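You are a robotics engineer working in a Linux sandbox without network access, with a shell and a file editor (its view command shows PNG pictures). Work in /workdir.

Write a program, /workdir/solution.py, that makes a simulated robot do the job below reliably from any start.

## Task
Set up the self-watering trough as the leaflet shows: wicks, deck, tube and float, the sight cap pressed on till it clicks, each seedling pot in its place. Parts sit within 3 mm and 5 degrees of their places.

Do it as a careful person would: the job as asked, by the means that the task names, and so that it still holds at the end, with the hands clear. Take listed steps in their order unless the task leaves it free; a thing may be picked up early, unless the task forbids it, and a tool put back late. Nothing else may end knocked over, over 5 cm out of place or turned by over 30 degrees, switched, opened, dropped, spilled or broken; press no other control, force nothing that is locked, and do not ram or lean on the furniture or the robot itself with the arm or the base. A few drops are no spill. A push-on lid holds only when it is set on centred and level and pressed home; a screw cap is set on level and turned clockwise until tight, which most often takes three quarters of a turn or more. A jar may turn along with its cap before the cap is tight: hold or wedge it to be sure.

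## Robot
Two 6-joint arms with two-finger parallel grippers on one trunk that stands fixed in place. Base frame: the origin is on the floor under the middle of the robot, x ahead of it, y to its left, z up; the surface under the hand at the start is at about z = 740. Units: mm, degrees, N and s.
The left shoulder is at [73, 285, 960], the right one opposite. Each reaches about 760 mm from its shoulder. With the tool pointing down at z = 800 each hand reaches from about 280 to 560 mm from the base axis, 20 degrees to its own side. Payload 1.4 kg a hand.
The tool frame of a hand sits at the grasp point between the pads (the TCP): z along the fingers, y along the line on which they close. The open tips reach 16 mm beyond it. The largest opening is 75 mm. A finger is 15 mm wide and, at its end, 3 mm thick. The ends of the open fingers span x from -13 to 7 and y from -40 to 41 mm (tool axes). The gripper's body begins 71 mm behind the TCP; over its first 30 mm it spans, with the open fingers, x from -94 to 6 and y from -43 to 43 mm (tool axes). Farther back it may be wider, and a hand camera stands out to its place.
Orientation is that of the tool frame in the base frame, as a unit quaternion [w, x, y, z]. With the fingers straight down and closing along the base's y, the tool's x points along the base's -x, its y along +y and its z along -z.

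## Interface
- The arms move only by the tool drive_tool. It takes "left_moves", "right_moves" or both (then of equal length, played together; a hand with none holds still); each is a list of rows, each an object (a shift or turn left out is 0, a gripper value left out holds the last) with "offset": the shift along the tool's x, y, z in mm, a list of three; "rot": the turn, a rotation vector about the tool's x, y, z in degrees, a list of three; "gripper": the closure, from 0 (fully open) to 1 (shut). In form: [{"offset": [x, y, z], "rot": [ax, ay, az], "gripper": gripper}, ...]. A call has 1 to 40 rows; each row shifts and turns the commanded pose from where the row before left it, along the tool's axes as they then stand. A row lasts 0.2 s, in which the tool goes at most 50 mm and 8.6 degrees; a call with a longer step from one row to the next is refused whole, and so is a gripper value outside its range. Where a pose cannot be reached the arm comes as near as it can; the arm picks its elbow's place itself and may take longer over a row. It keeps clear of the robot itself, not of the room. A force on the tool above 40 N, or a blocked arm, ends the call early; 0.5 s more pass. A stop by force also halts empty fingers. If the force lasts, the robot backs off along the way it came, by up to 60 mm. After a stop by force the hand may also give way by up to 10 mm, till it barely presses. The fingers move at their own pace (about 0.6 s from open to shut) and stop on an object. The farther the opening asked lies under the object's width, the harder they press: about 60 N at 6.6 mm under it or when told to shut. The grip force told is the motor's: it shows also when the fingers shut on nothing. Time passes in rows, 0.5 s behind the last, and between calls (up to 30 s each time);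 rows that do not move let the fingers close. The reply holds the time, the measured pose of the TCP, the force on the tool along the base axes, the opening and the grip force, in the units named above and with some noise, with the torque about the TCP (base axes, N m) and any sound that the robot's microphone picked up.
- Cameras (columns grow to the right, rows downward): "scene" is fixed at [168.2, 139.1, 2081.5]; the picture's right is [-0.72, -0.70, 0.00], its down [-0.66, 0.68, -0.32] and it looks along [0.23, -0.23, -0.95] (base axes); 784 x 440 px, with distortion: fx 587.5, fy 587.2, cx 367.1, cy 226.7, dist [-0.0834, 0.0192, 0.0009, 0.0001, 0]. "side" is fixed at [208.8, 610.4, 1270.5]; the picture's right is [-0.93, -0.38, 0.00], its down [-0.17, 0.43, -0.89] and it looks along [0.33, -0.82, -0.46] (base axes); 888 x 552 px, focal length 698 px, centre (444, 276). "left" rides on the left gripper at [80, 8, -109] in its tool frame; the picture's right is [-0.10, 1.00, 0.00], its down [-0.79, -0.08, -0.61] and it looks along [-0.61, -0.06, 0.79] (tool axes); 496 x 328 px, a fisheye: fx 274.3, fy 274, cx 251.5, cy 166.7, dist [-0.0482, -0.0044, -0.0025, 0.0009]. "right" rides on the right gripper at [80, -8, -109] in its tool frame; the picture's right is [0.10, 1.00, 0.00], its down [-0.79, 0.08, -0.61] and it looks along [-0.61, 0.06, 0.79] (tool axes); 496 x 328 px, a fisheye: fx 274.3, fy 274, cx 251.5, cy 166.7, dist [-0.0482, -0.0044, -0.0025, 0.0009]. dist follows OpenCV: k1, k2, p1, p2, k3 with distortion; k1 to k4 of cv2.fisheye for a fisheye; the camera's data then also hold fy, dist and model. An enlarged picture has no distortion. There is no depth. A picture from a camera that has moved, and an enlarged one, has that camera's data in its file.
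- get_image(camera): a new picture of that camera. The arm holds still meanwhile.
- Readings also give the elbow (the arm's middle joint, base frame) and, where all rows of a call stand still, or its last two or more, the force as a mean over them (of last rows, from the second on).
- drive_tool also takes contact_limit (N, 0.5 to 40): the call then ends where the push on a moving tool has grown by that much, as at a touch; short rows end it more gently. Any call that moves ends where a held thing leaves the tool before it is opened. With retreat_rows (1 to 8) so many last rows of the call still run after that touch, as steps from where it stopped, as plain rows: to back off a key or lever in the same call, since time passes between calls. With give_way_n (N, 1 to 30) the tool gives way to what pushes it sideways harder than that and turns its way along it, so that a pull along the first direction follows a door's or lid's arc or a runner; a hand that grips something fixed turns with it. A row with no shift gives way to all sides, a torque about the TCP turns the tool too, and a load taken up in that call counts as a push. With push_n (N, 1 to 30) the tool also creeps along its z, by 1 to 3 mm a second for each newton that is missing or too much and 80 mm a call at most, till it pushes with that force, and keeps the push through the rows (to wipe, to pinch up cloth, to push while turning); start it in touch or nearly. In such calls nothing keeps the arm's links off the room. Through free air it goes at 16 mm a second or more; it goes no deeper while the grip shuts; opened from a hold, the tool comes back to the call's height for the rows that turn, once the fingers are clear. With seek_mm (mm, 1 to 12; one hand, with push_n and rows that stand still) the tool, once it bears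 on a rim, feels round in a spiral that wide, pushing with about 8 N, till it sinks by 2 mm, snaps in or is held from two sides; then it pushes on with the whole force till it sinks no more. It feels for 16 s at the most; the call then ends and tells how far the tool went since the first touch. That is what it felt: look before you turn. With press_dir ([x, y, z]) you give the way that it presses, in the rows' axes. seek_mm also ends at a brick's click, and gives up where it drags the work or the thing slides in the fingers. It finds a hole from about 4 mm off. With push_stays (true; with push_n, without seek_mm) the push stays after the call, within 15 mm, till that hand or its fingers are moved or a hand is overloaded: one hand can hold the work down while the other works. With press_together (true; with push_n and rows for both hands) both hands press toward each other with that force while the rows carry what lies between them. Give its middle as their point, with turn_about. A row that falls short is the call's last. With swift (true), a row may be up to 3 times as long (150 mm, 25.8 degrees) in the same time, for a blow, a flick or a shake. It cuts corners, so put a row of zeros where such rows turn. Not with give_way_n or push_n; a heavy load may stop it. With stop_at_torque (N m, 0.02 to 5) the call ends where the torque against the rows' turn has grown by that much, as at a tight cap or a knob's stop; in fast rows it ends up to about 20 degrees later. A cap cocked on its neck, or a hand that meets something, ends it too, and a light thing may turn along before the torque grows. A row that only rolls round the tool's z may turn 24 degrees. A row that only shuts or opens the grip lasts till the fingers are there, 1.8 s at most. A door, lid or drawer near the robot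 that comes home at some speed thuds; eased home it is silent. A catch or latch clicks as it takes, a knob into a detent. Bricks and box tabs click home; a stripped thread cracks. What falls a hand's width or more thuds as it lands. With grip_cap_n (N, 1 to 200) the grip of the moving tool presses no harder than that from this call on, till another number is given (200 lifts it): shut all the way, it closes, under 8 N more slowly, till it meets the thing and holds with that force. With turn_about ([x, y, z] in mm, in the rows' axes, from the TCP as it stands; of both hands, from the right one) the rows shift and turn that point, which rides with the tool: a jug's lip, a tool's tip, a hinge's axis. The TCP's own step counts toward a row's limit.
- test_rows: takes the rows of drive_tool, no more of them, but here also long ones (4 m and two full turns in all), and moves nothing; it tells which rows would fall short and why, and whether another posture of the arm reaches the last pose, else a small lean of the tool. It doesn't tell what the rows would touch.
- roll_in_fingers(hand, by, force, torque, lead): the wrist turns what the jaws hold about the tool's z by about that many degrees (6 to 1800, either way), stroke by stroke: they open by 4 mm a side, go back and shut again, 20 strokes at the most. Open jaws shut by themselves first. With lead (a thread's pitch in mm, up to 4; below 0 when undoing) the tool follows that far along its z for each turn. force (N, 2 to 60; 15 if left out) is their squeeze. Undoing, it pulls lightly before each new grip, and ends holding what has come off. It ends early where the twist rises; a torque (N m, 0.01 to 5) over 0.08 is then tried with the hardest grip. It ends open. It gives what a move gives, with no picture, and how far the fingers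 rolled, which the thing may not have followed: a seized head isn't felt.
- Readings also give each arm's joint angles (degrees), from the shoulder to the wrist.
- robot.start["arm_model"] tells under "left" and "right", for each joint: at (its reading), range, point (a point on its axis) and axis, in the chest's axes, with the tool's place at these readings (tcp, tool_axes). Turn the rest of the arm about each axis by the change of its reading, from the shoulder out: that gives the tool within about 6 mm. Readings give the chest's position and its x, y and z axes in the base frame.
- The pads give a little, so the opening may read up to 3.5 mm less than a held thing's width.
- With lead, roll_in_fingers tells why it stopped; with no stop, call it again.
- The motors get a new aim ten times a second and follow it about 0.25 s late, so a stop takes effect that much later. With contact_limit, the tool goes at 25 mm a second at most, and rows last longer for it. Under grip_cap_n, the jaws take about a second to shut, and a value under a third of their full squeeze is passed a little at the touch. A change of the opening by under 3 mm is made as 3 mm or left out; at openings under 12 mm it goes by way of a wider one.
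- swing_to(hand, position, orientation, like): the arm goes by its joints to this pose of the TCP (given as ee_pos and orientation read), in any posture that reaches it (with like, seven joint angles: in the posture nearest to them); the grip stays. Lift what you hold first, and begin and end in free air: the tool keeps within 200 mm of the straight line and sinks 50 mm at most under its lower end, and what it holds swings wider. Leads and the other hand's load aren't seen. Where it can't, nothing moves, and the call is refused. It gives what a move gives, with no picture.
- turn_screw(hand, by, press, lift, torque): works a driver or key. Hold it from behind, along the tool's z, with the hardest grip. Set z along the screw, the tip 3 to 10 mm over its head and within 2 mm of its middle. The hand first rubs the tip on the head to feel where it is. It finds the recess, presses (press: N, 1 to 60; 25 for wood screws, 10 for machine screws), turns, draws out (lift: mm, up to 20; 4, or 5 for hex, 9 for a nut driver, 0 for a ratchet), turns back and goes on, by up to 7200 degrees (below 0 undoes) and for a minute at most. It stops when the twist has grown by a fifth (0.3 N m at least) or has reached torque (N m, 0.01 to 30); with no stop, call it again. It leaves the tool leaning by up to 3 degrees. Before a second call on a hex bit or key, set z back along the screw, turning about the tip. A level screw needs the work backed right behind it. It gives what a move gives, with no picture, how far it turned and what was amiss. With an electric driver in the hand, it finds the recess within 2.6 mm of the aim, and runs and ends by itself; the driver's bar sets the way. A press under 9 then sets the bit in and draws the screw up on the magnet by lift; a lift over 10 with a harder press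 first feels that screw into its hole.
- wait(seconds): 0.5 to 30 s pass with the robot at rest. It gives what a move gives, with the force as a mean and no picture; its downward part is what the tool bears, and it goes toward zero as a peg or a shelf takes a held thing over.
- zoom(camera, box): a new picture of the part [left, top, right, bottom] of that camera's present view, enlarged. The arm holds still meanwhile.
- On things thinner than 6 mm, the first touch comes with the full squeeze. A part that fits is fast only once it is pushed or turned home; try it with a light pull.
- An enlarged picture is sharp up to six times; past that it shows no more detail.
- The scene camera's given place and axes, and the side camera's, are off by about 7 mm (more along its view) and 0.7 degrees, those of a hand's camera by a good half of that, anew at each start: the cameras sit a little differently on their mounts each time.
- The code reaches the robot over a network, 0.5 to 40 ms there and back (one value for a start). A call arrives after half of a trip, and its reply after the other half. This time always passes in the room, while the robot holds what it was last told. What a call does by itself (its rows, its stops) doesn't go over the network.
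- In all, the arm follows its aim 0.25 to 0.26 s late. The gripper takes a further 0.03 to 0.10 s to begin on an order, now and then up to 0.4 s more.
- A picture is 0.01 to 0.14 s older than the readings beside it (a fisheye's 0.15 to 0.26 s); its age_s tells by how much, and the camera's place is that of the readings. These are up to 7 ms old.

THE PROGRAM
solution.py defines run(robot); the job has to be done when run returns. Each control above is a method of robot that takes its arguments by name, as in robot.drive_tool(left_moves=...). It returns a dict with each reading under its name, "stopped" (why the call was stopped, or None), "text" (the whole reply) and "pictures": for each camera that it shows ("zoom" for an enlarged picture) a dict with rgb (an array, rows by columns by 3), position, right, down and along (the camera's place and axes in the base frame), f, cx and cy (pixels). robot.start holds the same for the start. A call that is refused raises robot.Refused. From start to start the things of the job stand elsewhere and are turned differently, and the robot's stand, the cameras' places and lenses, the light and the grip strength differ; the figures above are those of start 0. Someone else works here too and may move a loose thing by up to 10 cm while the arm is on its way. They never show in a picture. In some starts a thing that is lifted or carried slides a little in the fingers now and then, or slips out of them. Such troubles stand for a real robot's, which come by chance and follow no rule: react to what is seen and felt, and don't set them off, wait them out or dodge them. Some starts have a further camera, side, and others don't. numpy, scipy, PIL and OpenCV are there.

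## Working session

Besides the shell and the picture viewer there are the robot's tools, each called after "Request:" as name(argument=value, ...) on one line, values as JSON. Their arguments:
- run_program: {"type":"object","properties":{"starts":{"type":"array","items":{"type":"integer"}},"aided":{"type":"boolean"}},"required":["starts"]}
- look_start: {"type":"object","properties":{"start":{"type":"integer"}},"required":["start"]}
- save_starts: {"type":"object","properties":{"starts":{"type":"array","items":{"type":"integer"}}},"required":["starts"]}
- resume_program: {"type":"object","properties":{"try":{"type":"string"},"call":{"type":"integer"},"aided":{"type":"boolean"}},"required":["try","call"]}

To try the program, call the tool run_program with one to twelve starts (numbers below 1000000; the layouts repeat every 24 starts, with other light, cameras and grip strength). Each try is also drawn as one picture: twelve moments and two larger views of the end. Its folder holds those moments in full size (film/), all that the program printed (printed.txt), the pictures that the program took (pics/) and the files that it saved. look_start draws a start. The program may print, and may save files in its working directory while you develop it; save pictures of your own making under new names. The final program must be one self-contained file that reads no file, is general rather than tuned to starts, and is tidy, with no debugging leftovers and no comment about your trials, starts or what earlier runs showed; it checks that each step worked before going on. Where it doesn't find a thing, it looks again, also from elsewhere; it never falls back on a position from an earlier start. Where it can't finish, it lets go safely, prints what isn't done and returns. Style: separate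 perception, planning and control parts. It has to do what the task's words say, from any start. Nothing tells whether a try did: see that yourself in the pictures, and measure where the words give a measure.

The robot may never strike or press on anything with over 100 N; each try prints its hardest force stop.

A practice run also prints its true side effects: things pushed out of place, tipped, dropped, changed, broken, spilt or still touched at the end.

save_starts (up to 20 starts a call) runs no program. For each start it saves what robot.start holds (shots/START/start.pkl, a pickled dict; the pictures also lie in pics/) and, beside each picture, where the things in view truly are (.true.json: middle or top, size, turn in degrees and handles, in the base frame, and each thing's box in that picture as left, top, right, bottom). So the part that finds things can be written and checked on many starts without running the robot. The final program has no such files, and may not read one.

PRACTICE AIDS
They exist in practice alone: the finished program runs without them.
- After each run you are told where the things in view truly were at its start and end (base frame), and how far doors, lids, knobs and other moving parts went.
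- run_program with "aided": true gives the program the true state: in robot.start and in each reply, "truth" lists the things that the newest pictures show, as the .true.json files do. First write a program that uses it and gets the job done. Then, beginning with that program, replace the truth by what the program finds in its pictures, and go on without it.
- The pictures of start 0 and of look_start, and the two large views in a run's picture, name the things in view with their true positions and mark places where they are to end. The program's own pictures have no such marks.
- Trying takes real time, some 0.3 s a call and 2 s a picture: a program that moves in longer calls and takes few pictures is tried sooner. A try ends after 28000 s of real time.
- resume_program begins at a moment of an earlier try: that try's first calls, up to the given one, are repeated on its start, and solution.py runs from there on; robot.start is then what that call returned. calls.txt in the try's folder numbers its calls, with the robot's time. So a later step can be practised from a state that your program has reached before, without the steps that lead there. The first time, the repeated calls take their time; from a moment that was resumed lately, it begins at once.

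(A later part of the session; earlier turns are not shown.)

```bash
cd /workdir && sed -n 1,70p src/f_plan.py; grep -n "def stops" -A32 src/f_plan.py; grep -n "def search_places" -A16 src/f_plan.py; grep -n "def room" -A8 src/f_plan.py
```

```text
# ======================================================================================
# Planning: free space, the hops of a part to its seat, and the arm's ways
# ======================================================================================

FAR = 25.0          # clearances count up to this
HOP_COST = 3.0
FULL_GAP = 75.0
TRAVEL = TABLE + 110      # a travelling hand and its load stay above this height, clear of any part wherever it stands
# ways to try round an obstacle: so much higher, and so much farther back
DETOURS = ((0, 0), (35, 0), (70, 0), (0, -50), (70, -50), (35, 60), (110, 0), (110, 60), (170, 140))
TRUNK = (60, 0, 0, 112, 440, 0, 876)      # the prism round the robot's own body that the hands must stay out of


class Room:
    """The obstacles: the table, the known things and the clutter of unknown ones."""

    def __init__(self, things, clutter):
        self.prisms = [TRUNK] + [p for t in things if t.kind is not LEAFLET for p in t.kind.prisms(t.pose)]
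        self.wedges = [hull(t.corners) for t in things if t.kind is LEAFLET]
        self.clutter = clutter

    def distance(self, points, table=True):
        """How far the points are from the nearest obstacle."""
        flat = points.reshape(-1, 3)
        d = np.minimum(flat[:, 2] - TABLE if table else np.inf, self.clutter.distance(flat))
        for planes in self.wedges:
            d = np.minimum(d, (flat @ planes[:, :3].T + planes[:, 3]).max(1))
        low = np.flatnonzero(flat[:, 2] < max(p[-1] for p in self.prisms) + 2 * FAR)
        x, y, z = flat[low].T.copy()
        for px, py, yaw, a, b, r, top in self.prisms:
            c, s = direction(yaw)[:2]
            k = np.flatnonzero((np.abs(x - px) < a * abs(c) + b * abs(s) + r + 2 * FAR)
                               & (np.abs(y - py) < a * abs(s) + b * abs(c) + r + 2 * FAR) & (z < top + 2 * FAR))
            dx, dy = x[k] - px, y[k] - py
            u, v, up = np.abs(dx * c + dy * s) - a, np.abs(dy * c - dx * s) - b, z[k] - top
            side = np.hypot(np.maximum(u, 0), np.maximum(v, 0)) + np.minimum(np.maximum(u, v), 0) - r
            apart = np.hypot(np.maximum(side, 0), np.maximum(up, 0)) + np.minimum(np.maximum(side, up), 0)
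            d[low[k]] = np.minimum(d[low[k]], apart)
        return d.reshape(points.shape[:-1])

    def clearance(self, poses, balls, table=True):
        """How far the balls, carried by each of the poses, keep from everything."""
        points = balls[:, :3] @ poses[..., :3, :3].swapaxes(-1, -2) + poses[..., None, :3, 3]
        return np.minimum((self.distance(points, table) - balls[:, 3]).min(-1), FAR)

    def arm_clearance(self, arm, q, balls):
        """The same for a hand at these joint angles; the wrist's motor and the upper arm near the camera count too."""
        poses, points, axes = arm.chain(q)
        motor = self.distance(points[..., 4, :] - 66 * axes[..., 4, :]) - 52
        camera = poses[..., :3, :] @ (85, 0, -116, 1) - points[..., 1, :]
        upper = unit(points[..., 2, :] - points[..., 1, :])
        beside = camera - upper * np.clip((camera * upper).sum(-1, keepdims=True), -60, arm.UPPER[2])
        return np.min([self.clearance(poses, balls), motor, np.linalg.norm(beside, axis=-1) - 78], axis=0)


class Site:
    """Where a part is taken or left: its pose, how high it must rise from there, and the fingers' play round it."""

    def __init__(self, pose, rise=30.0, play=6.0, penalty=0.0, seat=None, drop=0.0):
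        self.pose, self.rise, self.play, self.penalty, self.seat, self.drop = pose, rise, play, penalty, seat, drop

    def spins(self, kind):
        """The part's poses that look alike here."""
        if not kind.round:
            return self.pose[None]
        if self.pose[2, 2] > 0.7:
            return self.pose @ frame(about(2, np.arange(0, 360, 10) - heading(self.pose[:3, 0])))
        return self.pose @ frame(about(2, heading(self.pose[2, :2]) + np.arange(0, 360, 12)))


261:    def stops(self, room, thing, lying=False):
262-        """Free places for the thing to stand; also to lie, if it lies already or that is asked for."""
263-        ways = (True, False) if thing.kind.round and (lying or thing.lying) else (False,)
264-        return [site for way in ways for site in resting_sites(room, thing.kind, way, self.bench.clutter.front + 45)]
265-
266-    def route(self, thing, targets, *without, direct=False):
267-        """The cheapest hops of a thing to one of the targets, as if some other things weren't there: (cost, hops)."""
268-        room, options = self.room(thing, *without), self.options(thing.kind)
269-        sources = sources_of(room, thing)
270-        cost, hops = best_route(room, options, thing.kind, sources, targets)
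271-        if cost > self.GOOD and not direct:
272-            cost, hops = best_route(room, options, thing.kind, sources, targets, self.stops(room, thing))
273-        return cost, hops
274-
275-    def next_hop(self, things, targets):
276-        """Which of the things (or what is in its way) to move, and how: (thing, hop), or None."""
277-        thing = min(things, key=lambda t: self.route(t, targets, direct=True)[0]) if len(things) > 1 else things[0]
278-        cost, hops = self.route(thing, targets)
279-        if cost > self.GOOD + HOP_COST:
280-            movable = [t for t in self.bench.standing([thing])
281-                       if t.state == "loose" and t.kind.grasps and t.kind is not FLOAT]
282-            free_cost, free_hops = self.route(thing, targets, *movable)
283-            blockers = [t for t in movable if self._margin([t], free_hops) < 6]
284-            if blockers and free_cost + 1.5 * HOP_COST * len(blockers) < cost:
285-                cost_away, blocker, away = min((self._clearing(t, free_hops) for t in blockers), key=lambda r: r[0])
286-                if free_cost + cost_away < cost:
287-                    return blocker, away[0]
288-        return (thing, hops[0]) if hops else None
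289-
290-    def placing(self, thing, hand, sites):
291-        """The best of the sites for a part as it sits in the hand, and the tool's pose there; None if there is none."""
292-        grasp = Grasp(np.eye(3), 0, hand.gap, 0)
293-        grasp.pose = inv(thing.local)
320:    def search_places(self, thing):
321-        """Where to look for a lost thing: where it was last, at the trough, and then all over the table."""
322-        grid = np.array([(x, y, TABLE) for x in range(330, 760, 140) for y in range(-640, 641, 160)], float)
323-        ends = [apply(self.bench.trough.pose, (x, 0, 0)) for x in (-60, 60) if self.bench.trough.state == "loose"]
324-        first = np.mean(ends or grid, axis=0) if thing.last_seen is None else np.r_[thing.last_seen[:2], TABLE]
325-        places = [(np.linalg.norm(p - first) - 200, p) for p in ends] + [(np.linalg.norm(p - first), p) for p in grid]
326-        return [first] + [p for _, p in sorted(places, key=lambda place: place[0])]
327-
328-    def _margin(self, things, hops):
329-        """How far the hands keep from the things at the ends of the hops."""
330-        room = Room(things, self.bench.clutter)
331-        return min([room.clearance(pose, hand_balls(opening(hop.grasp, site)), table=False)
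332-                    for hop in hops for pose, site in ((hop.take, hop.source), (hop.leave, hop.target))], default=FAR)
333-
334-    def _clearing(self, blocker, hops):
335-        """The cheapest way to set a blocker aside: (cost, blocker, hops)."""
336-        room = self.room(blocker)
255:    def room(self, *without):
256-        return Room(self.bench.standing(without), self.bench.clutter)
257-
258-    def options(self, kind):
259-        return list(itertools.product(self.hands, kind.grasps))
260-
261-    def stops(self, room, thing, lying=False):
262-        """Free places for the thing to stand; also to lie, if it lies already or that is asked for."""
263-        ways = (True, False) if thing.kind.round and (lying or thing.lying) else (False,)
```

```bash
cd /workdir && grep -n "def resting_sites" -A24 src/f_plan.py; sed -n 318,441p src/e_survey.py; cat dev/sv5.py; cat dev/svall.sh; grep -n "front" src/*.py | cut -c1-150
```

```text
157:def resting_sites(room, kind, lying, nearest):
158-    """Free places on the table, not nearer to the robot than x = `nearest`, where a part can wait."""
159-    spots = np.array([(x, y, TABLE) for x in np.arange(nearest, 620, 25) for y in range(-600, 601, 25)], float)
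160-    spots = spots[room.clutter.on_table(spots[:, None] + ring_points(35, 0, n=8)).all(1)]
161-    turns = [np.eye(3)] if kind.round else about(2, np.arange(0, 360, 15))
162-    if lying:
163-        turns = about(2, np.arange(0, 360, 30)) @ about(1, 90)
164-    least_clear, spacing, unsteady = 20 if kind.round else 10, 70 if lying else 45, kind is FLOAT and not lying
165-    sites = []
166-    for R in turns:
167-        poses = frame(R, spots + lying * (UP * (kind.radius + kind.spare) - R[:, 2] * kind.height / 2))
168-        footprint = apply(frame(R), kind.corners()) + poses[:, None, :3, 3]
169-        clear = room.clearance(poses, kind.balls(), table=False) * room.clutter.on_table(footprint).all(1)
170-        chosen = []
171-        for i in np.argsort(-clear, kind="stable"):
172-            if clear[i] > least_clear and all(np.abs(spots[i] - spots[j]).max() > spacing for j in chosen):
173-                chosen.append(i)
174-        sites += [Site(poses[i], penalty=((FAR - clear[i]) / 12) ** 2 + 3 * unsteady) for i in chosen]
175-    return sites
176-
177-
178-def sources_of(room, thing):
179-    """The thing's site. One that lies may also be taken askew, and either way round if its ends are alike."""
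180-    kind, rises = thing.kind, np.arange(30.0, 100, 10)
181-    rise = rises[(room.clearance(shifted(thing.pose, np.outer(rises, UP)), kind.balls(), table=False) > 3).argmax()]
    def __init__(self):
        self.belief = Belief()
        kinds = [TROUGH, LEAFLET, DECK, BLOCK, FLOAT, *POTS.values(), TUBE, WICK, WICK, WICK, CAP]
        self.things = [Thing(self.belief, kind) for kind in kinds]
        self.trough, self.leaflet, self.deck, self.block, self.float, *pots, self.tube = self.things[:9]
        self.pots, self.wicks, self.cap = dict(zip(POTS, pots)), self.things[9:12], self.things[12]
        self.clutter = None

    @property
    def landmark(self):
        """What best shows where the trough is."""
        return self.deck if self.deck.state == "seated" else self.trough

    def stand_in(self, thing):
        """What is measured to learn where the thing is."""
        return self.landmark if thing is self.trough else thing

    def either_way(self, thing):
        """Whether the thing's ends may be mistaken; a trough with parts in it can't have turned round unnoticed."""
        filled = thing is self.trough and any(t.state == "seated" for t in self.things)
        return thing.kind.two_ended and not filled

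    def standing(self, without=()):
        """The things whose places are known and that no hand holds."""
        return [t for t in self.things if t.state in ("loose", "seated") and t not in without]

    def neighbours(self, point, within):
        """The loose things round a point, the largest first."""
        near = [t for t in self.standing([self.leaflet])
                if t.state == "loose" and np.linalg.norm(t.middle - point) < within + t.kind.radius]
        return sorted(near, key=lambda t: -t.kind.radius)

    def fits_with(self, thing, pose):
        """Whether a pose agrees with what is known: the place isn't taken, and a filled trough hasn't turned round."""
        middle = apply(pose, thing.kind.shape.centre)
        if thing is self.trough:
            return self.either_way(thing) or pose[:3, 0] @ thing.pose[:3, 0] > 0
        on_leaflet = (np.abs(apply(inv(self.leaflet.pose), middle)[:2] - (0, 150)) < (210, 150)).all()
        if on_leaflet and self.leaflet.state != "lost":
            return False
        return not any(np.linalg.norm((t.middle - middle)[:2]) < 11 for t in self.standing()
                       if t.kind is thing.kind or {t.kind, thing.kind} == {WICK, FLOAT})

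    def hidden_share(self, points, eye, without):
        """The share of the points that other things hide from an eye."""
        hidden = [t.kind.shape.hides(apply(inv(t.pose), points), apply(inv(t.pose), eye), 1.0)
                  for t in self.standing(without)]
        return np.any(hidden, axis=0).mean()

    def perches(self, kind, point, within):
        """Spots round a point, with their heights over the table, on which a part may have come to rest."""
        spots = spots_round(point, within, 3.0 if kind.round else 6.0)
        perches, inside = [spots], (LEDGE + PLATE,) if self.deck.state == "seated" else (FLOOR + 3, 30, RIM)
        for base, half, levels in ((self.trough, (135, 40), inside), (self.block, (115, 22), (BLOCK.height,))):
            over = np.abs(apply(inv(base.pose), spots)[:, :2]) < np.array(half) + (0 if kind.round else 90)
            perches += [spots[over.all(1)] + level * UP for level in levels if base.state == "loose"]
        return np.vstack(perches)

    def survey(self, viewer, view, arms):
        """Brings all things up to date from a plan view; `arms` are the joints' places of the arms in it."""
        survey = Survey(view, viewer.pose)
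        for points in arms:
            survey.overlook(points, 70)
        for thing in self.standing():
            if thing.state == "loose" and not thing.concealed and not self._confirm(survey, viewer, thing):
                thing.lose()
        for thing in self.things:
            if thing.state == "lost":
                self._search(survey, viewer, thing)
            if thing.state in ("loose", "seated") and (thing.state == "loose" or self.trough.state == "loose"):
                survey.explain(thing.kind, thing.pose)
        return survey

    def _confirm(self, survey, viewer, thing):
        """Whether the thing still is where it was."""
        thing.doubt(level_variances(thing.pose, (1, 1, 0), (0, 0, 0.5)))
        T, covariance = self.belief.expect(viewer, thing)
        screens = [(t.kind.shape, inv(viewer.pose) @ t.pose, 1.0) for t in self.standing([thing])]
        fit = fit_shape(survey.view, thing.kind.far_shape, T, covariance + variances(1, 0.5), screens)
        return bool(fit) and (fit.score > 0.85 * self.SURE.get(thing.kind, 0.27) or fit.seen < 0.25)

    def _search(self, survey, viewer, thing):
        """Looks for a lost thing in the plan view; the more false finds there were, the better a fit has to be."""
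        kind, misled = thing.kind, sum(weight for _, weight in thing.refuted)
        least = self.SURE.get(kind, 0.27) * (1 + 0.1 * misled)
        if kind is not TROUGH and self.trough.state == "lost":
            return
        near, within = (np.array([500.0, 0, 0]), 900) if kind is TROUGH else (self.trough.middle, 620)
        if kind is LEAFLET:
            near, within = near + (290, 0, 0), 300
        elif thing.last_seen is not None:
            near, within = thing.last_seen, 330
        attempts = [lambda: self._in_block(survey)] if kind is FLOAT and self.block.state == "loose" else []
        for lying in ((True, False) if kind is CAP else (False, True) if kind.round else (False,)):
            attempts.append(lambda lying=lying: survey.candidates(kind, resting_poses(kind, lying), near, within))
        for attempt in attempts:
            rated = []
            for fit in filter(None, attempt()):
                pose = survey.eye @ fit.pose
                if fit.score > least and thing.refutations(pose) < 1 and self.fits_with(thing, pose):
                    far = np.linalg.norm(pose[:2, 3] - near[:2]) / 620
                    rated.append((fit.score + fit.found * kind.round - 0.15 * far ** 2, fit))
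            if rated:
                return self._adopt(survey, viewer, thing, max(rated, key=lambda r: r[0])[1])

    def _in_block(self, survey):
        """Fits of the float in the block's holes."""
        poses = [self.block.pose @ frame(None, (x, 0, 5)) for x in (-43, 43)]
        return [fit_shape(survey.view, FLOAT.shape, inv(survey.eye) @ pose, variances((2, 2, 1), (2, 2, 0.1)),
                          [(BLOCK.shape, inv(survey.eye) @ self.block.pose, -3)]) for pose in poses]

    def _adopt(self, survey, viewer, thing, fit):
        """Takes a fit for the thing, which rests on the table or in the block."""
        pose, kind = survey.eye @ fit.pose, thing.kind
        if kind.round and pose[2, 2] < 0.7:
            levelled = turn_onto(pose[:3, 2], pose[:3, 2] * (1, 1, 0)) @ pose[:3, :3]
            pose = frame(levelled, (*pose[:2, 3], TABLE + kind.radius))
        else:
            at_block = self.block.state == "loose" and np.linalg.norm(pose[:2, 3] - self.block.middle[:2]) < 55
            pose = flat_pose(*pose[:2, 3], TABLE + 5 * (kind is FLOAT and at_block), heading(pose[:3, 0]))
        thing.rest(pose, 30, 10)
        thing.sighted = False
        self.belief.update(viewer, thing, fit.blurred(variances((0.7, 0.7, 3), (3, 3, 0.7))))
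        survey.eye = viewer.pose
from vm import *
from common import truth
from sv import truth_pose
import time
KN={'watering trough':TROUGH,'trough leaflet':LEAFLET,'pot deck':DECK,'parts block':BLOCK,'level float':FLOAT,'pink seedling pot':POTS['pink'],'yellow seedling pot':POTS['yellow'],'blue seedling pot':POTS['blue'],'level tube':TUBE,'clay wick':WICK,'sight cap':CAP}
def tiles_of(run):
    files=sorted(glob.glob(rundir(run)+'/pics/*_zoom.png'),key=lambda f:int(os.path.basename(f).split('_')[0])); out=[]
    for f in files:
        j=json.load(open(f[:-4]+'.json'))
        if j['position'][2]>1500: j['rgb']=cv2.imread(f)[:,:,::-1].copy(); out.append(View(j))
        elif out: break
    return out
def setup(run):
    s=int(rundir(run).split('start')[-1]); st=pickle.load(open(f'/workdir/shots/{s%24}/start.pkl','rb')); arms=[]
    for side in('left','right'):
        a=Arm(st['arm_model'][side],np.array(st['chest position'])); T,p,_=a.chain(np.array([80*np.sign(a.base[1]),-5,95,75,0,0.])); arms.append(np.vstack([p[:5],T[:3,3]]))
    return plan_view(tiles_of(run)),arms,truth(s%24)
if __name__=='__main__':
  for run in sys.argv[1:]:
    t0=time.time(); v,arms,tr=setup(run); B=Bench(); eye=Node(B.belief,None,v.told,variances((7,7,12),0.7))
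    S=B.survey(eye,v,arms); C=Clutter(S); out=[]; d0=np.zeros(3)
    for t in B.things:
        Ts=[truth_pose(x) for x in tr if KN.get(x['name']) is t.kind]
        if t.state=='lost': out.append(t.kind.name+' LOST'); continue
        if not Ts or t.kind is LEAFLET: continue
        T=min(Ts,key=lambda T:np.linalg.norm((T-t.pose)[:3,3])); d=(t.pose-T)[:3,3]
        if t.kind is TROUGH: d0=d; out.append(f'off {d0.round()}')
        a=angle_between(T[:3,2],t.pose[:3,2]) if t.kind.round else angle_between(T[:3,0],t.pose[:3,0])
        if t.kind is BLOCK: a=min(a,180-a)
        if np.linalg.norm(d-d0)>9 or a>5: out.append(f'{t.kind.name} {(d-d0).round()} {a:.0f}')
    print(run,'; '.join(out),f'[{time.time()-t0:.0f}]',flush=True)
    im=v.rgb[:,:,::-1].copy(); uu,vv=np.meshgrid(np.arange(v.size[0]),np.arange(v.size[1])); 
    X=np.stack([CORNER[0]+uu*PIXEL,CORNER[1]-vv*PIXEL,0*uu+TABLE+30],-1); m=(C.distance(X.reshape(-1,3))==0).reshape(uu.shape)
    im[m]=im[m]//2+np.array([0,0,120],np.uint8); m=~C.on_table(X)&~m; im[m]=im[m]//2+np.array([120,0,0],np.uint8)
    for t in B.standing():
        cv2.polylines(im,[cv2.convexHull(np.rint(S.pixels(apply(t.pose,t.kind.corners()))).astype(np.int32))],True,(0,255,255),1)
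    cv2.imwrite(f'/tmp/sv{run}.png',im)
#!/bin/bash
cd /workdir/dev; printf '%s\n' "$@" | OMP_NUM_THREADS=1 xargs -P2 -n1 python3 sv5.py
src/e_survey.py:37:    """The largest connected patch of a plan view's mask in front of the robot."""
src/e_survey.py:205:        front = np.median(ndimage.binary_erosion(self.table, iterations=2).argmax(0)) + 2
src/e_survey.py:207:        heaps[:int(front)] = self.table[:int(front)] = False
src/e_survey.py:208:        self.front = self.origin[0] + self.CELL * front
src/f_plan.py:264:        return [site for way in ways for site in resting_sites(room, thing.kind, way, self.bench.clutter.front + 45)]
src/f_plan.py:340:        sites = resting_sites(room, blocker.kind, blocker.lying, self.bench.clutter.front + 45)
```

```bash
cd /workdir/dev && python3 sv5.py 046_start605150 && python3 - <<'E'
from sv5 import *
run='046_start605150'
v,arms,tr=setup(run); B=Bench(); eye=Node(B.belief,None,v.told,variances((7,7,12),0.7)); S=B.survey(eye,v,arms); C=Clutter(S); print(C.front)
a=cv2.imread(f'/tmp/sv{run}.png'); b=v.rgb[:,:,::-1]; c=np.dstack([S.plain*255,S.shaded*128,S.bare*128]).astype(np.uint8)
cv2.imwrite('/workdir/v/a.png',cv2.resize(np.hstack([b,a,c]),None,fx=0.55,fy=0.55,interpolation=cv2.INTER_AREA))
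E
```

```text
046_start605150 off [-7.  3. -0.] [30]
154.0
```

View /workdir/v/a.png

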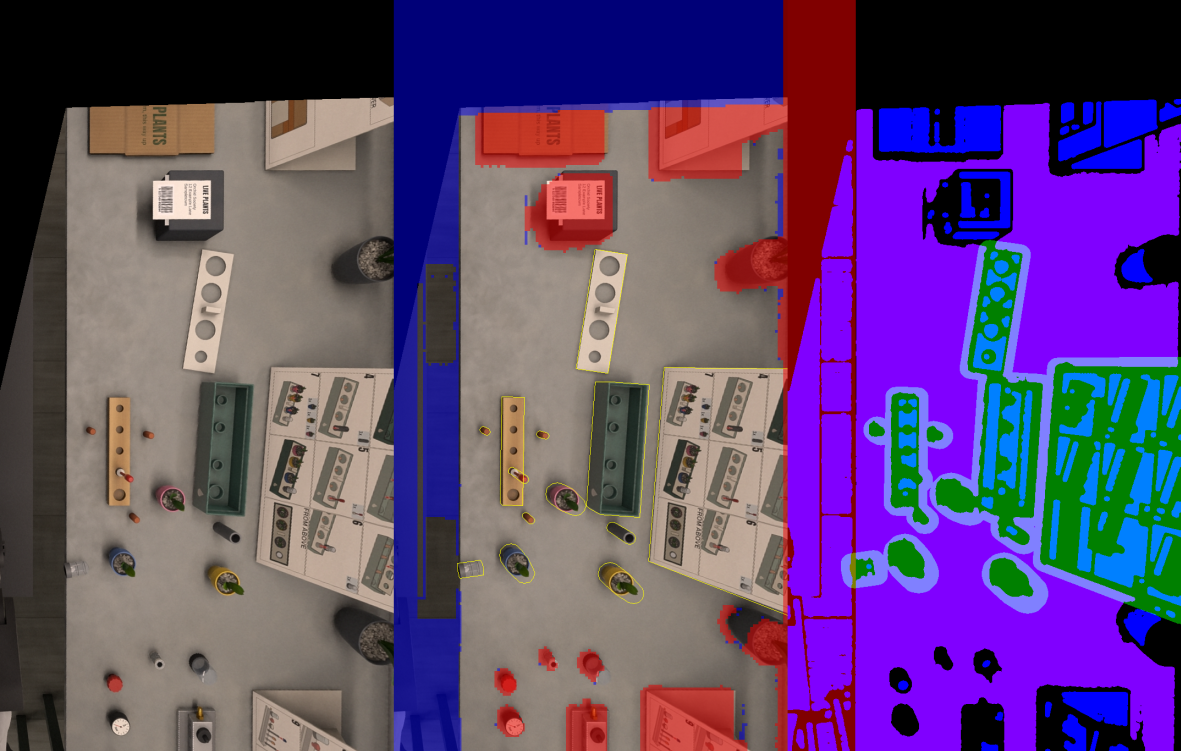

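```bash
cd /workdir/dev && cat > t50.py <<'E'
from sv5 import *
for d in sorted(glob.glob('/workdir/runs/*')):
    run=os.path.basename(d)
    if int(run[:3])<30: continue
    try:
        t=tiles_of(run)
        if len(t) not in (4,9,16): continue
        v=plan_view(t)
    except Exception as e: continue
    s=int(run.split('start')[-1])%24; tr=truth(s)
    S=Survey(v,v.told); bare=main_patch(S.plain); first=bare.argmax(1)[bare.any(1)]*PIXEL+CORNER[0]
    blk=[x['centre'][0] for x in tr if x['name']=='parts block']; parts=min(x['centre'][0] for x in tr if x['name'] in KN)
    print(run,s,np.percentile(first,[2,25,50,75]).round().astype(int),'parts',parts,flush=True)
E
python3 t50.py > /tmp/t50.txt; sort -k2,2n /tmp/t50.txt | awk '{k=$2; a[k]=a[k]" "$3$4","$5","$6; p[k]=$NF} END{for(k=0;k<24;k++) print k,"parts",p[k],a[k]}' | cut -c1-200; wc -l /tmp/t50.txt
```

```text
0 parts 286.0  [100146,255,257] [100146,255,257] [100248,252,252] [255257,260,262]
1 parts 301.0  [248249,250,250] [248249,250,250] [257257,257,257] [243246,250,254] [255255,255,255]
2 parts 363.0  [100142,311,312] [100142,311,312] [299303,306,309] [291292,293,293] [136305,308,308]
3 parts 266.0  [252254,255,285] [252254,255,285] [261261,261,261] [248251,254,256]
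4 parts 291.0  [100244,244,245] [237242,248,254] [250251,254,312] [273275,279,281]
5 parts 275.0  [100197,203,209] [100160,210,213]
6 parts 387.0  [369369,369,507] [124338,340,342]
7 parts 360.0  [290308,308,309] [296298,302,305] [302303,303,303]
8 parts 393.0  [351354,357,360] [357358,359,359] [350350,351,352]
9 parts 348.0  [100251,256,258] [260262,266,270] [238240,242,243] [250251,251,252]
10 parts 369.0  [342348,357,363] [363364,366,369]
11 parts 319.0  [246248,249,250] [100100,251,252] [100237,238,239] [100138,250,252]
12 parts 270.0  [206208,212,215] [166171,176,234] [116198,201,203]
13 parts 375.0  [299300,302,303] [299300,302,303] [285288,292,294] [310311,312,315]
14 parts 267.0  [245249,254,287] [245249,254,287] [254256,258,261] [248250,254,257] [248249,250,250]
15 parts 350.0  [308309,310,311] [314316,318,320] [100140,300,304] [293296,297,299]
16 parts 231.0  [192198,204,209] [100100,194,197] [189194,198,296]
17 parts 345.0  [286287,288,290] [287292,297,302]
18 parts 323.0  [305306,309,310] [308309,311,312] [291294,298,300]
19 parts 374.0  [366369,372,375] [345346,347,348] [347347,347,377] [347347,347,377]
20 parts 365.0  [358359,359,359] [351351,352,353]
21 parts 326.0  [294300,305,311] [294300,305,311] [294302,306,312] [304306,309,312]
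22 parts 219.0  [196197,198,269] [208208,209,286]
23 parts 353.0  [306306,306,308] [291293,296,297]
80 /tmp/t50.txt
```

```bash
cd /workdir/dev && grep -n "def slopes" -A12 ../src/*.py | cut -d- -f3- ; cat > t51.py <<'E'
from sv5 import *
out={}
for l in open('/tmp/t50.txt'):
    run,s=l.split()[:2]; v=plan_view(tiles_of(run)); gx,gy=v.slopes(1.2)
    out[run]=(int(s),np.sqrt((gx**2).mean(2))[::4,:420].astype(np.float32),(v.rgb.max(2)>0)[::4,:420],v.rgb[::4,:420].copy())
pickle.dump(out,open('/tmp/edges.pkl','wb'))
E
python3 t51.py; cat > t52.py <<'E'
from sv5 import *
D=pickle.load(open('/tmp/edges.pkl','rb')); res=[]
E=dict(enumerate([250,250,300,250,250,200,350,300,350,250,350,250,200,300,250,300,200,300,300,350,350,300,200,300]))
for run,(s,g,seen,rgb) in D.items():
    g=g*seen; rows=np.arange(len(g))[:,None]; cols=np.arange(330)
    prof=np.array([np.median(g[rows,np.clip(np.rint(cols+sl*4*(rows-rows.mean())).astype(int),0,None)][seen[:,250]],axis=0) for sl in np.arange(-0.04,0.041,0.002)])
    p=prof.max(0); x=CORNER[0]+cols*PIXEL; near=np.abs(x-E[s])<35; k=np.flatnonzero(near)[p[near].argmax()]
    res.append((p[k]/np.median(p[260:]),run,s,x[k]-E[s],round(-0.04+0.002*prof[:,k].argmax(),3),p[k],p[k+10:].max(),np.median(p[260:]),p[k+10:].max()/np.median(p[260:])))
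res.sort()
for r in res[:8]: print(r[1:3],np.round([r[0],*r[3:]],3))
print('worst inside'); 
for r in sorted(res,key=lambda r:-r[-1])[:5]: print(r[1:3],np.round([r[0],*r[3:]],3))
a=np.array([r[3:] for r in res]); print(a.min(0).round(3),a.max(0).round(3),a.std(0).round(3))
E
python3 t52.py
```

```text
../src/c_edges.py:22:    def slopes(self, blur):
        """Gradients of the log colours, scaled so that a step gives its height."""
        if blur not in self._slopes:
            soft = cv2.GaussianBlur(self.log, (0, 0), blur)
            gain = np.sqrt(2 * np.pi * (blur ** 2 + 0.8)) / 8
            self._slopes[blur] = [cv2.Sobel(soft, -1, dx, 1 - dx, scale=gain) for dx in (1, 0)]
        return self._slopes[blur]

    def response(self, pixels, normals, cues, blur):
        """The strength of the expected edge at the pixels; the last axes run over the edge samples."""
        at = np.ascontiguousarray(pixels, np.float32).reshape(-1, len(normals), 2)
        gx, gy = (cv2.remap(g, at, None, cv2.INTER_LINEAR) for g in self.slopes(blur))
        n, cues = normals.astype(np.float32), cues.astype(np.float32)
('042_start288783', 15) [14.55  0.4  -0.01  0.25  0.03  0.02  1.76]
('043_start973565', 5) [15.24 10.4  -0.01  0.24  0.05  0.02  3.07]
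('046_start288129', 9) [15.66 -2.4   0.    0.26  0.04  0.02  2.26]
('042_start644363', 11) [ 16.21 -14.4    0.     0.22   0.02   0.01   1.63]
('043_start614947', 19) [17.09 -7.6   0.    0.78  0.07  0.04  1.62]
('042_start614947', 19) [17.17 -7.6   0.    0.78  0.07  0.04  1.62]
('034_start33', 9) [17.18  2.4   0.01  0.25  0.04  0.01  2.44]
('044_start702054', 6) [ 17.3  -14.8   -0.01   0.24   0.02   0.01   1.43]
worst inside
('042_start23020', 4) [80.32  0.   -0.01  0.82  0.04  0.01  4.29]
('045_start315238', 22) [62.97  3.2   0.    1.08  0.07  0.02  4.15]
('042_start441998', 14) [102.52  -3.6    0.01   0.91   0.03   0.01   3.57]
('043_start115543', 7) [62.3  -2.    0.    0.82  0.05  0.01  3.52]
('037_start982129', 1) [67.77 -4.8   0.01  0.84  0.04  0.01  3.36]
[-28.    -0.02   0.22   0.01   0.01   1.25] [24.    0.02  1.08  0.07  0.04  4.29] [8.   0.01 0.26 0.01 0.01 0.64]
```

```bash
cd /workdir/dev && cat > e_tmp.py <<'E'
from ed import *
f='e_survey.py'
sub(f,'''def lookup(image, pixels):''','''def behind_table_edge(view):
    """Marks what lies behind the table's front edge, the farthest line that runs right across a plan view."""
    steps = np.linalg.norm(view.slopes(1.2)[0], axis=2)
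    y, x = np.indices(steps.shape)
    rows = np.flatnonzero(view.rgb[:, int(300 / PIXEL)].any(1))[::4]
    slants = np.arange(-0.04, 0.041, 0.002)
    columns = np.arange(400 / PIXEL) + np.multiply.outer(slants, rows - rows.mean())[..., None]
    lines = np.median(lookup(steps, np.stack(np.broadcast_arrays(columns, rows[:, None]), -1)), axis=1)
    strength = lines.max(0)
    grain = np.median(strength[int(310 / PIXEL):])
    edge = np.flatnonzero(strength >= min(7 * grain, strength.max()))[-1]
    return x > edge + slants[lines[:, edge].argmax()] * (y - rows.mean())


def lookup(image, pixels):''')
sub(f,'''        self.plain = opened((np.sqrt((gx ** 2 + gy ** 2).mean(2)) < 0.085) & (view.rgb.max(2) > 0), 5)
        self.bare = main_patch(self.plain)
        table_edge = np.percentile(self.bare.argmax(1)[self.bare.any(1)], 25)
        self.bare[:, :int(table_edge)] = True
''','''        self.table = behind_table_edge(view)
        self.plain = opened((np.sqrt((gx ** 2 + gy ** 2).mean(2)) < 0.085) & (view.rgb.max(2) > 0), 5) & self.table
        self.bare = main_patch(self.plain) | ~self.table
''')
sub(f,'''        free = main_patch(survey.plain | survey.shaded)
        self.table = lookup(free, pixels)
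        front = np.median(ndimage.binary_erosion(self.table, iterations=2).argmax(0)) + 2
        heaps = lookup(opened(~free & survey.unexplained, 6), pixels)
        heaps[:int(front)] = self.table[:int(front)] = False
''','''        free = main_patch(survey.plain | survey.shaded & survey.table)
        self.table = lookup(free, pixels)
        front = int(np.median(lookup(survey.table, pixels).argmax(0))) + 3
        heaps = lookup(opened(~free & survey.unexplained, 6), pixels)
        heaps[:front] = self.table[:front] = False
''')
E
cat ed.py | head -20; python3 e_tmp.py && cd .. && cat dev/lib.py | head -12; cd dev; cat > t53.py <<'E'
from sv5 import *
E=dict(enumerate([250,250,300,250,250,200,350,300,350,250,350,250,200,300,250,300,200,300,300,350,350,300,200,300])); o=[]
for l in open('/tmp/t50.txt'):
    run,s=l.split()[:2]; v=plan_view(tiles_of(run)); t0=time.time(); m=behind_table_edge(v); dt=time.time()-t0
    e=m.argmax(1)*PIXEL+CORNER[0]-E[int(s)]; o.append((np.median(e),e[200]-e[-200],dt))
o=np.array(o); print(np.sort(o[:,0]).round()); print(np.sort(o[:,1]).round()); print(o[:,2].mean())
E
python3 t53.py
```

```text
def sub(p,a,b):
    p='/workdir/src/'+p.replace('src/',''); s=open(p).read(); assert s.count(a)==1,(p,a,s.count(a)); open(p,'w').write(s.replace(a,b))
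def between(p,a,b,new):
    p='/workdir/src/'+p.replace('src/',''); s=open(p).read(); i=s.index(a); j=s.index(b,i) if b else len(s); open(p,'w').write(s[:i]+new+s[j:])
import glob,os,sys,pickle,json
_src=''.join(open(f).read() for f in sorted(glob.glob('/workdir/src/*.py')))
open('/tmp/whole.py','w').write(_src)
exec(compile(_src,'/tmp/whole.py','exec'))
np.set_printoptions(precision=2,suppress=True,linewidth=200)
def draw(view,items,scale=1,screens=(),gain=1.0):
    im=np.clip(view.rgb[:,:,::-1]*float(gain),0,255).astype(np.uint8)
    im=cv2.resize(im,None,fx=scale,fy=scale,interpolation=cv2.INTER_CUBIC)
    for shape,T,col in items:
        s=Samples(view,shape,T,screens)
        for p in s.pixels: cv2.circle(im,tuple(np.round(((p+0.5)*scale-0.5)*16).astype(int)),12,col,-1,cv2.LINE_AA,4)
    return im
[-26. -12. -11. -11.  -9.  -8.  -8.  -7.  -6.  -6.  -6.  -5.  -5.  -3.  -3.  -3.  -2.  -2.  -2.  -1.  -1.  -1.  -1.  -1.  -0.  -0.  -0.   0.   1.   1.   1.   2.   2.   2.   2.   2.   3.   3.   4.
   4.   4.   4.   4.   4.   5.   5.   6.   6.   6.   6.   7.   7.   7.   7.   7.   7.   7.   7.   7.   8.   8.   8.   8.   8.   9.   9.  10.  10.  10.  11.  12.  12.  12.  12.  12.  15.  18.  20.
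  21.  29.]
[-18. -13. -12. -12. -11. -10. -10. -10. -10.  -8.  -8.  -8.  -7.  -6.  -6.  -5.  -5.  -4.  -4.  -4.  -4.  -2.  -2.  -1.  -1.  -1.  -1.  -1.  -1.  -1.  -1.  -1.  -1.  -1.  -1.  -1.   0.   0.   0.
   1.   1.   1.   2.   2.   2.   2.   2.   4.   4.   4.   4.   5.   5.   5.   5.   5.   5.   6.   7.   7.   7.   8.   8.   8.   8.   8.  10.  10.  10.  13.  14.  16.  16.  17.  18.  23.  23.  24.
  28.  28.]
0.12878025472164153
```

```bash
cd /workdir/dev && sed -i "s/print(run,'; '.join(out),f'\[{time.time()-t0:.0f}\]',flush=True)/print(run,'; '.join(out),f'front {C.front-[250,250,300,250,250,200,350,300,350,250,350,250,200,300,250,300,200,300,300,350,350,300,200,300][int(run.split(\"start\")[-1])%24]:.0f}',flush=True)/" sv5.py && ./svall.sh $(cut -d' ' -f1 /tmp/t50.txt) > /tmp/svall.txt 2>&1; wc -l /tmp/svall.txt
```

```text
Still running in the background as job /tmp/bash_jobs.1000/bbe7b9f0d3f8 (pid 16000).
```

```bash
wc -l /tmp/svall.txt; for i in $(seq 56); do [ -f /tmp/bash_jobs.1000/bbe7b9f0d3f8/rc ] && break; sleep 10; done; wc -l /tmp/svall.txt; awk '{print $NF}' /tmp/svall.txt | sort -n | tr '\n' ' '; echo; grep ";\|LOST\|Error" /tmp/svall.txt | cut -c1-150
```

```text
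73 /tmp/svall.txt
80 /tmp/svall.txt
-4 2 8 10 10 10 12 12 12 12 14 14 14 14 14 14 14 14 16 16 16 16 16 18 18 18 18 18 18 18 18 20 20 20 22 22 22 22 22 22 22 22 22 22 22 24 24 24 24 24 24 24 24 24 24 24 24 24 26 26 26 26 26 26 26 28 28 28 28 28 28 30 30 30 32 32 34 34 36 42 
034_start28 off [-2. -1. -0.]; trough [0. 0. 0.] 180 front 18
034_start39 off [ 2.  9. -0.]; trough [0. 0. 0.] 180 front 22
036_start59 off [12.  1. -0.]; leaflet LOST front 36
040_start394104 off [-1. -6. -0.]; trough [0. 0. 0.] 179 front 24
040_start587170 off [-6.  6. -0.]; yellow pot [ 9. -6. -0.] 0 front 14
042_start644363 off [ 0. -9. -0.]; trough [0. 0. 0.] 180 front 24
043_start973565 off [ 9. -2. -0.]; trough [0. 0. 0.] 180 front 32
046_start472359 off [ -3. -13.   0.]; sight cap [  6. -12.  -1.] 179 front 16
```

```bash
cd /workdir && python3 dev/build.py && python3 dev/lint.py && python3 dev/build.py dev/log.py; python3 - <<'E'
import random
random.seed(77)
for _ in range(3):
    L=list(range(24)); random.shuffle(L)
    print([random.randrange(100,41000)*24+k for k in L])
E
```

```text
2532 lines; longest 120 triple blanks 0
[290032, 523781, 508046, 186899, 139513, 869034, 411907, 842273, 741100, 324792, 357229, 303900, 115462, 129743, 317162, 883364, 690759, 938745, 849771, 122421, 159439, 335910, 519682, 140432]
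[606899, 22524, 57620, 84568, 782239, 64444, 565561, 683151, 187837, 405106, 795153, 887622, 771312, 90427, 744029, 152134, 234261, 471488, 837887, 146825, 29402, 766070, 557538, 655875]
[41870, 81851, 369427, 791213, 598769, 909249, 947864, 658779, 772364, 798876, 423613, 943374, 164493, 743944, 980386, 655154, 466447, 853247, 436918, 454804, 716079, 299833, 31176, 933282]
```

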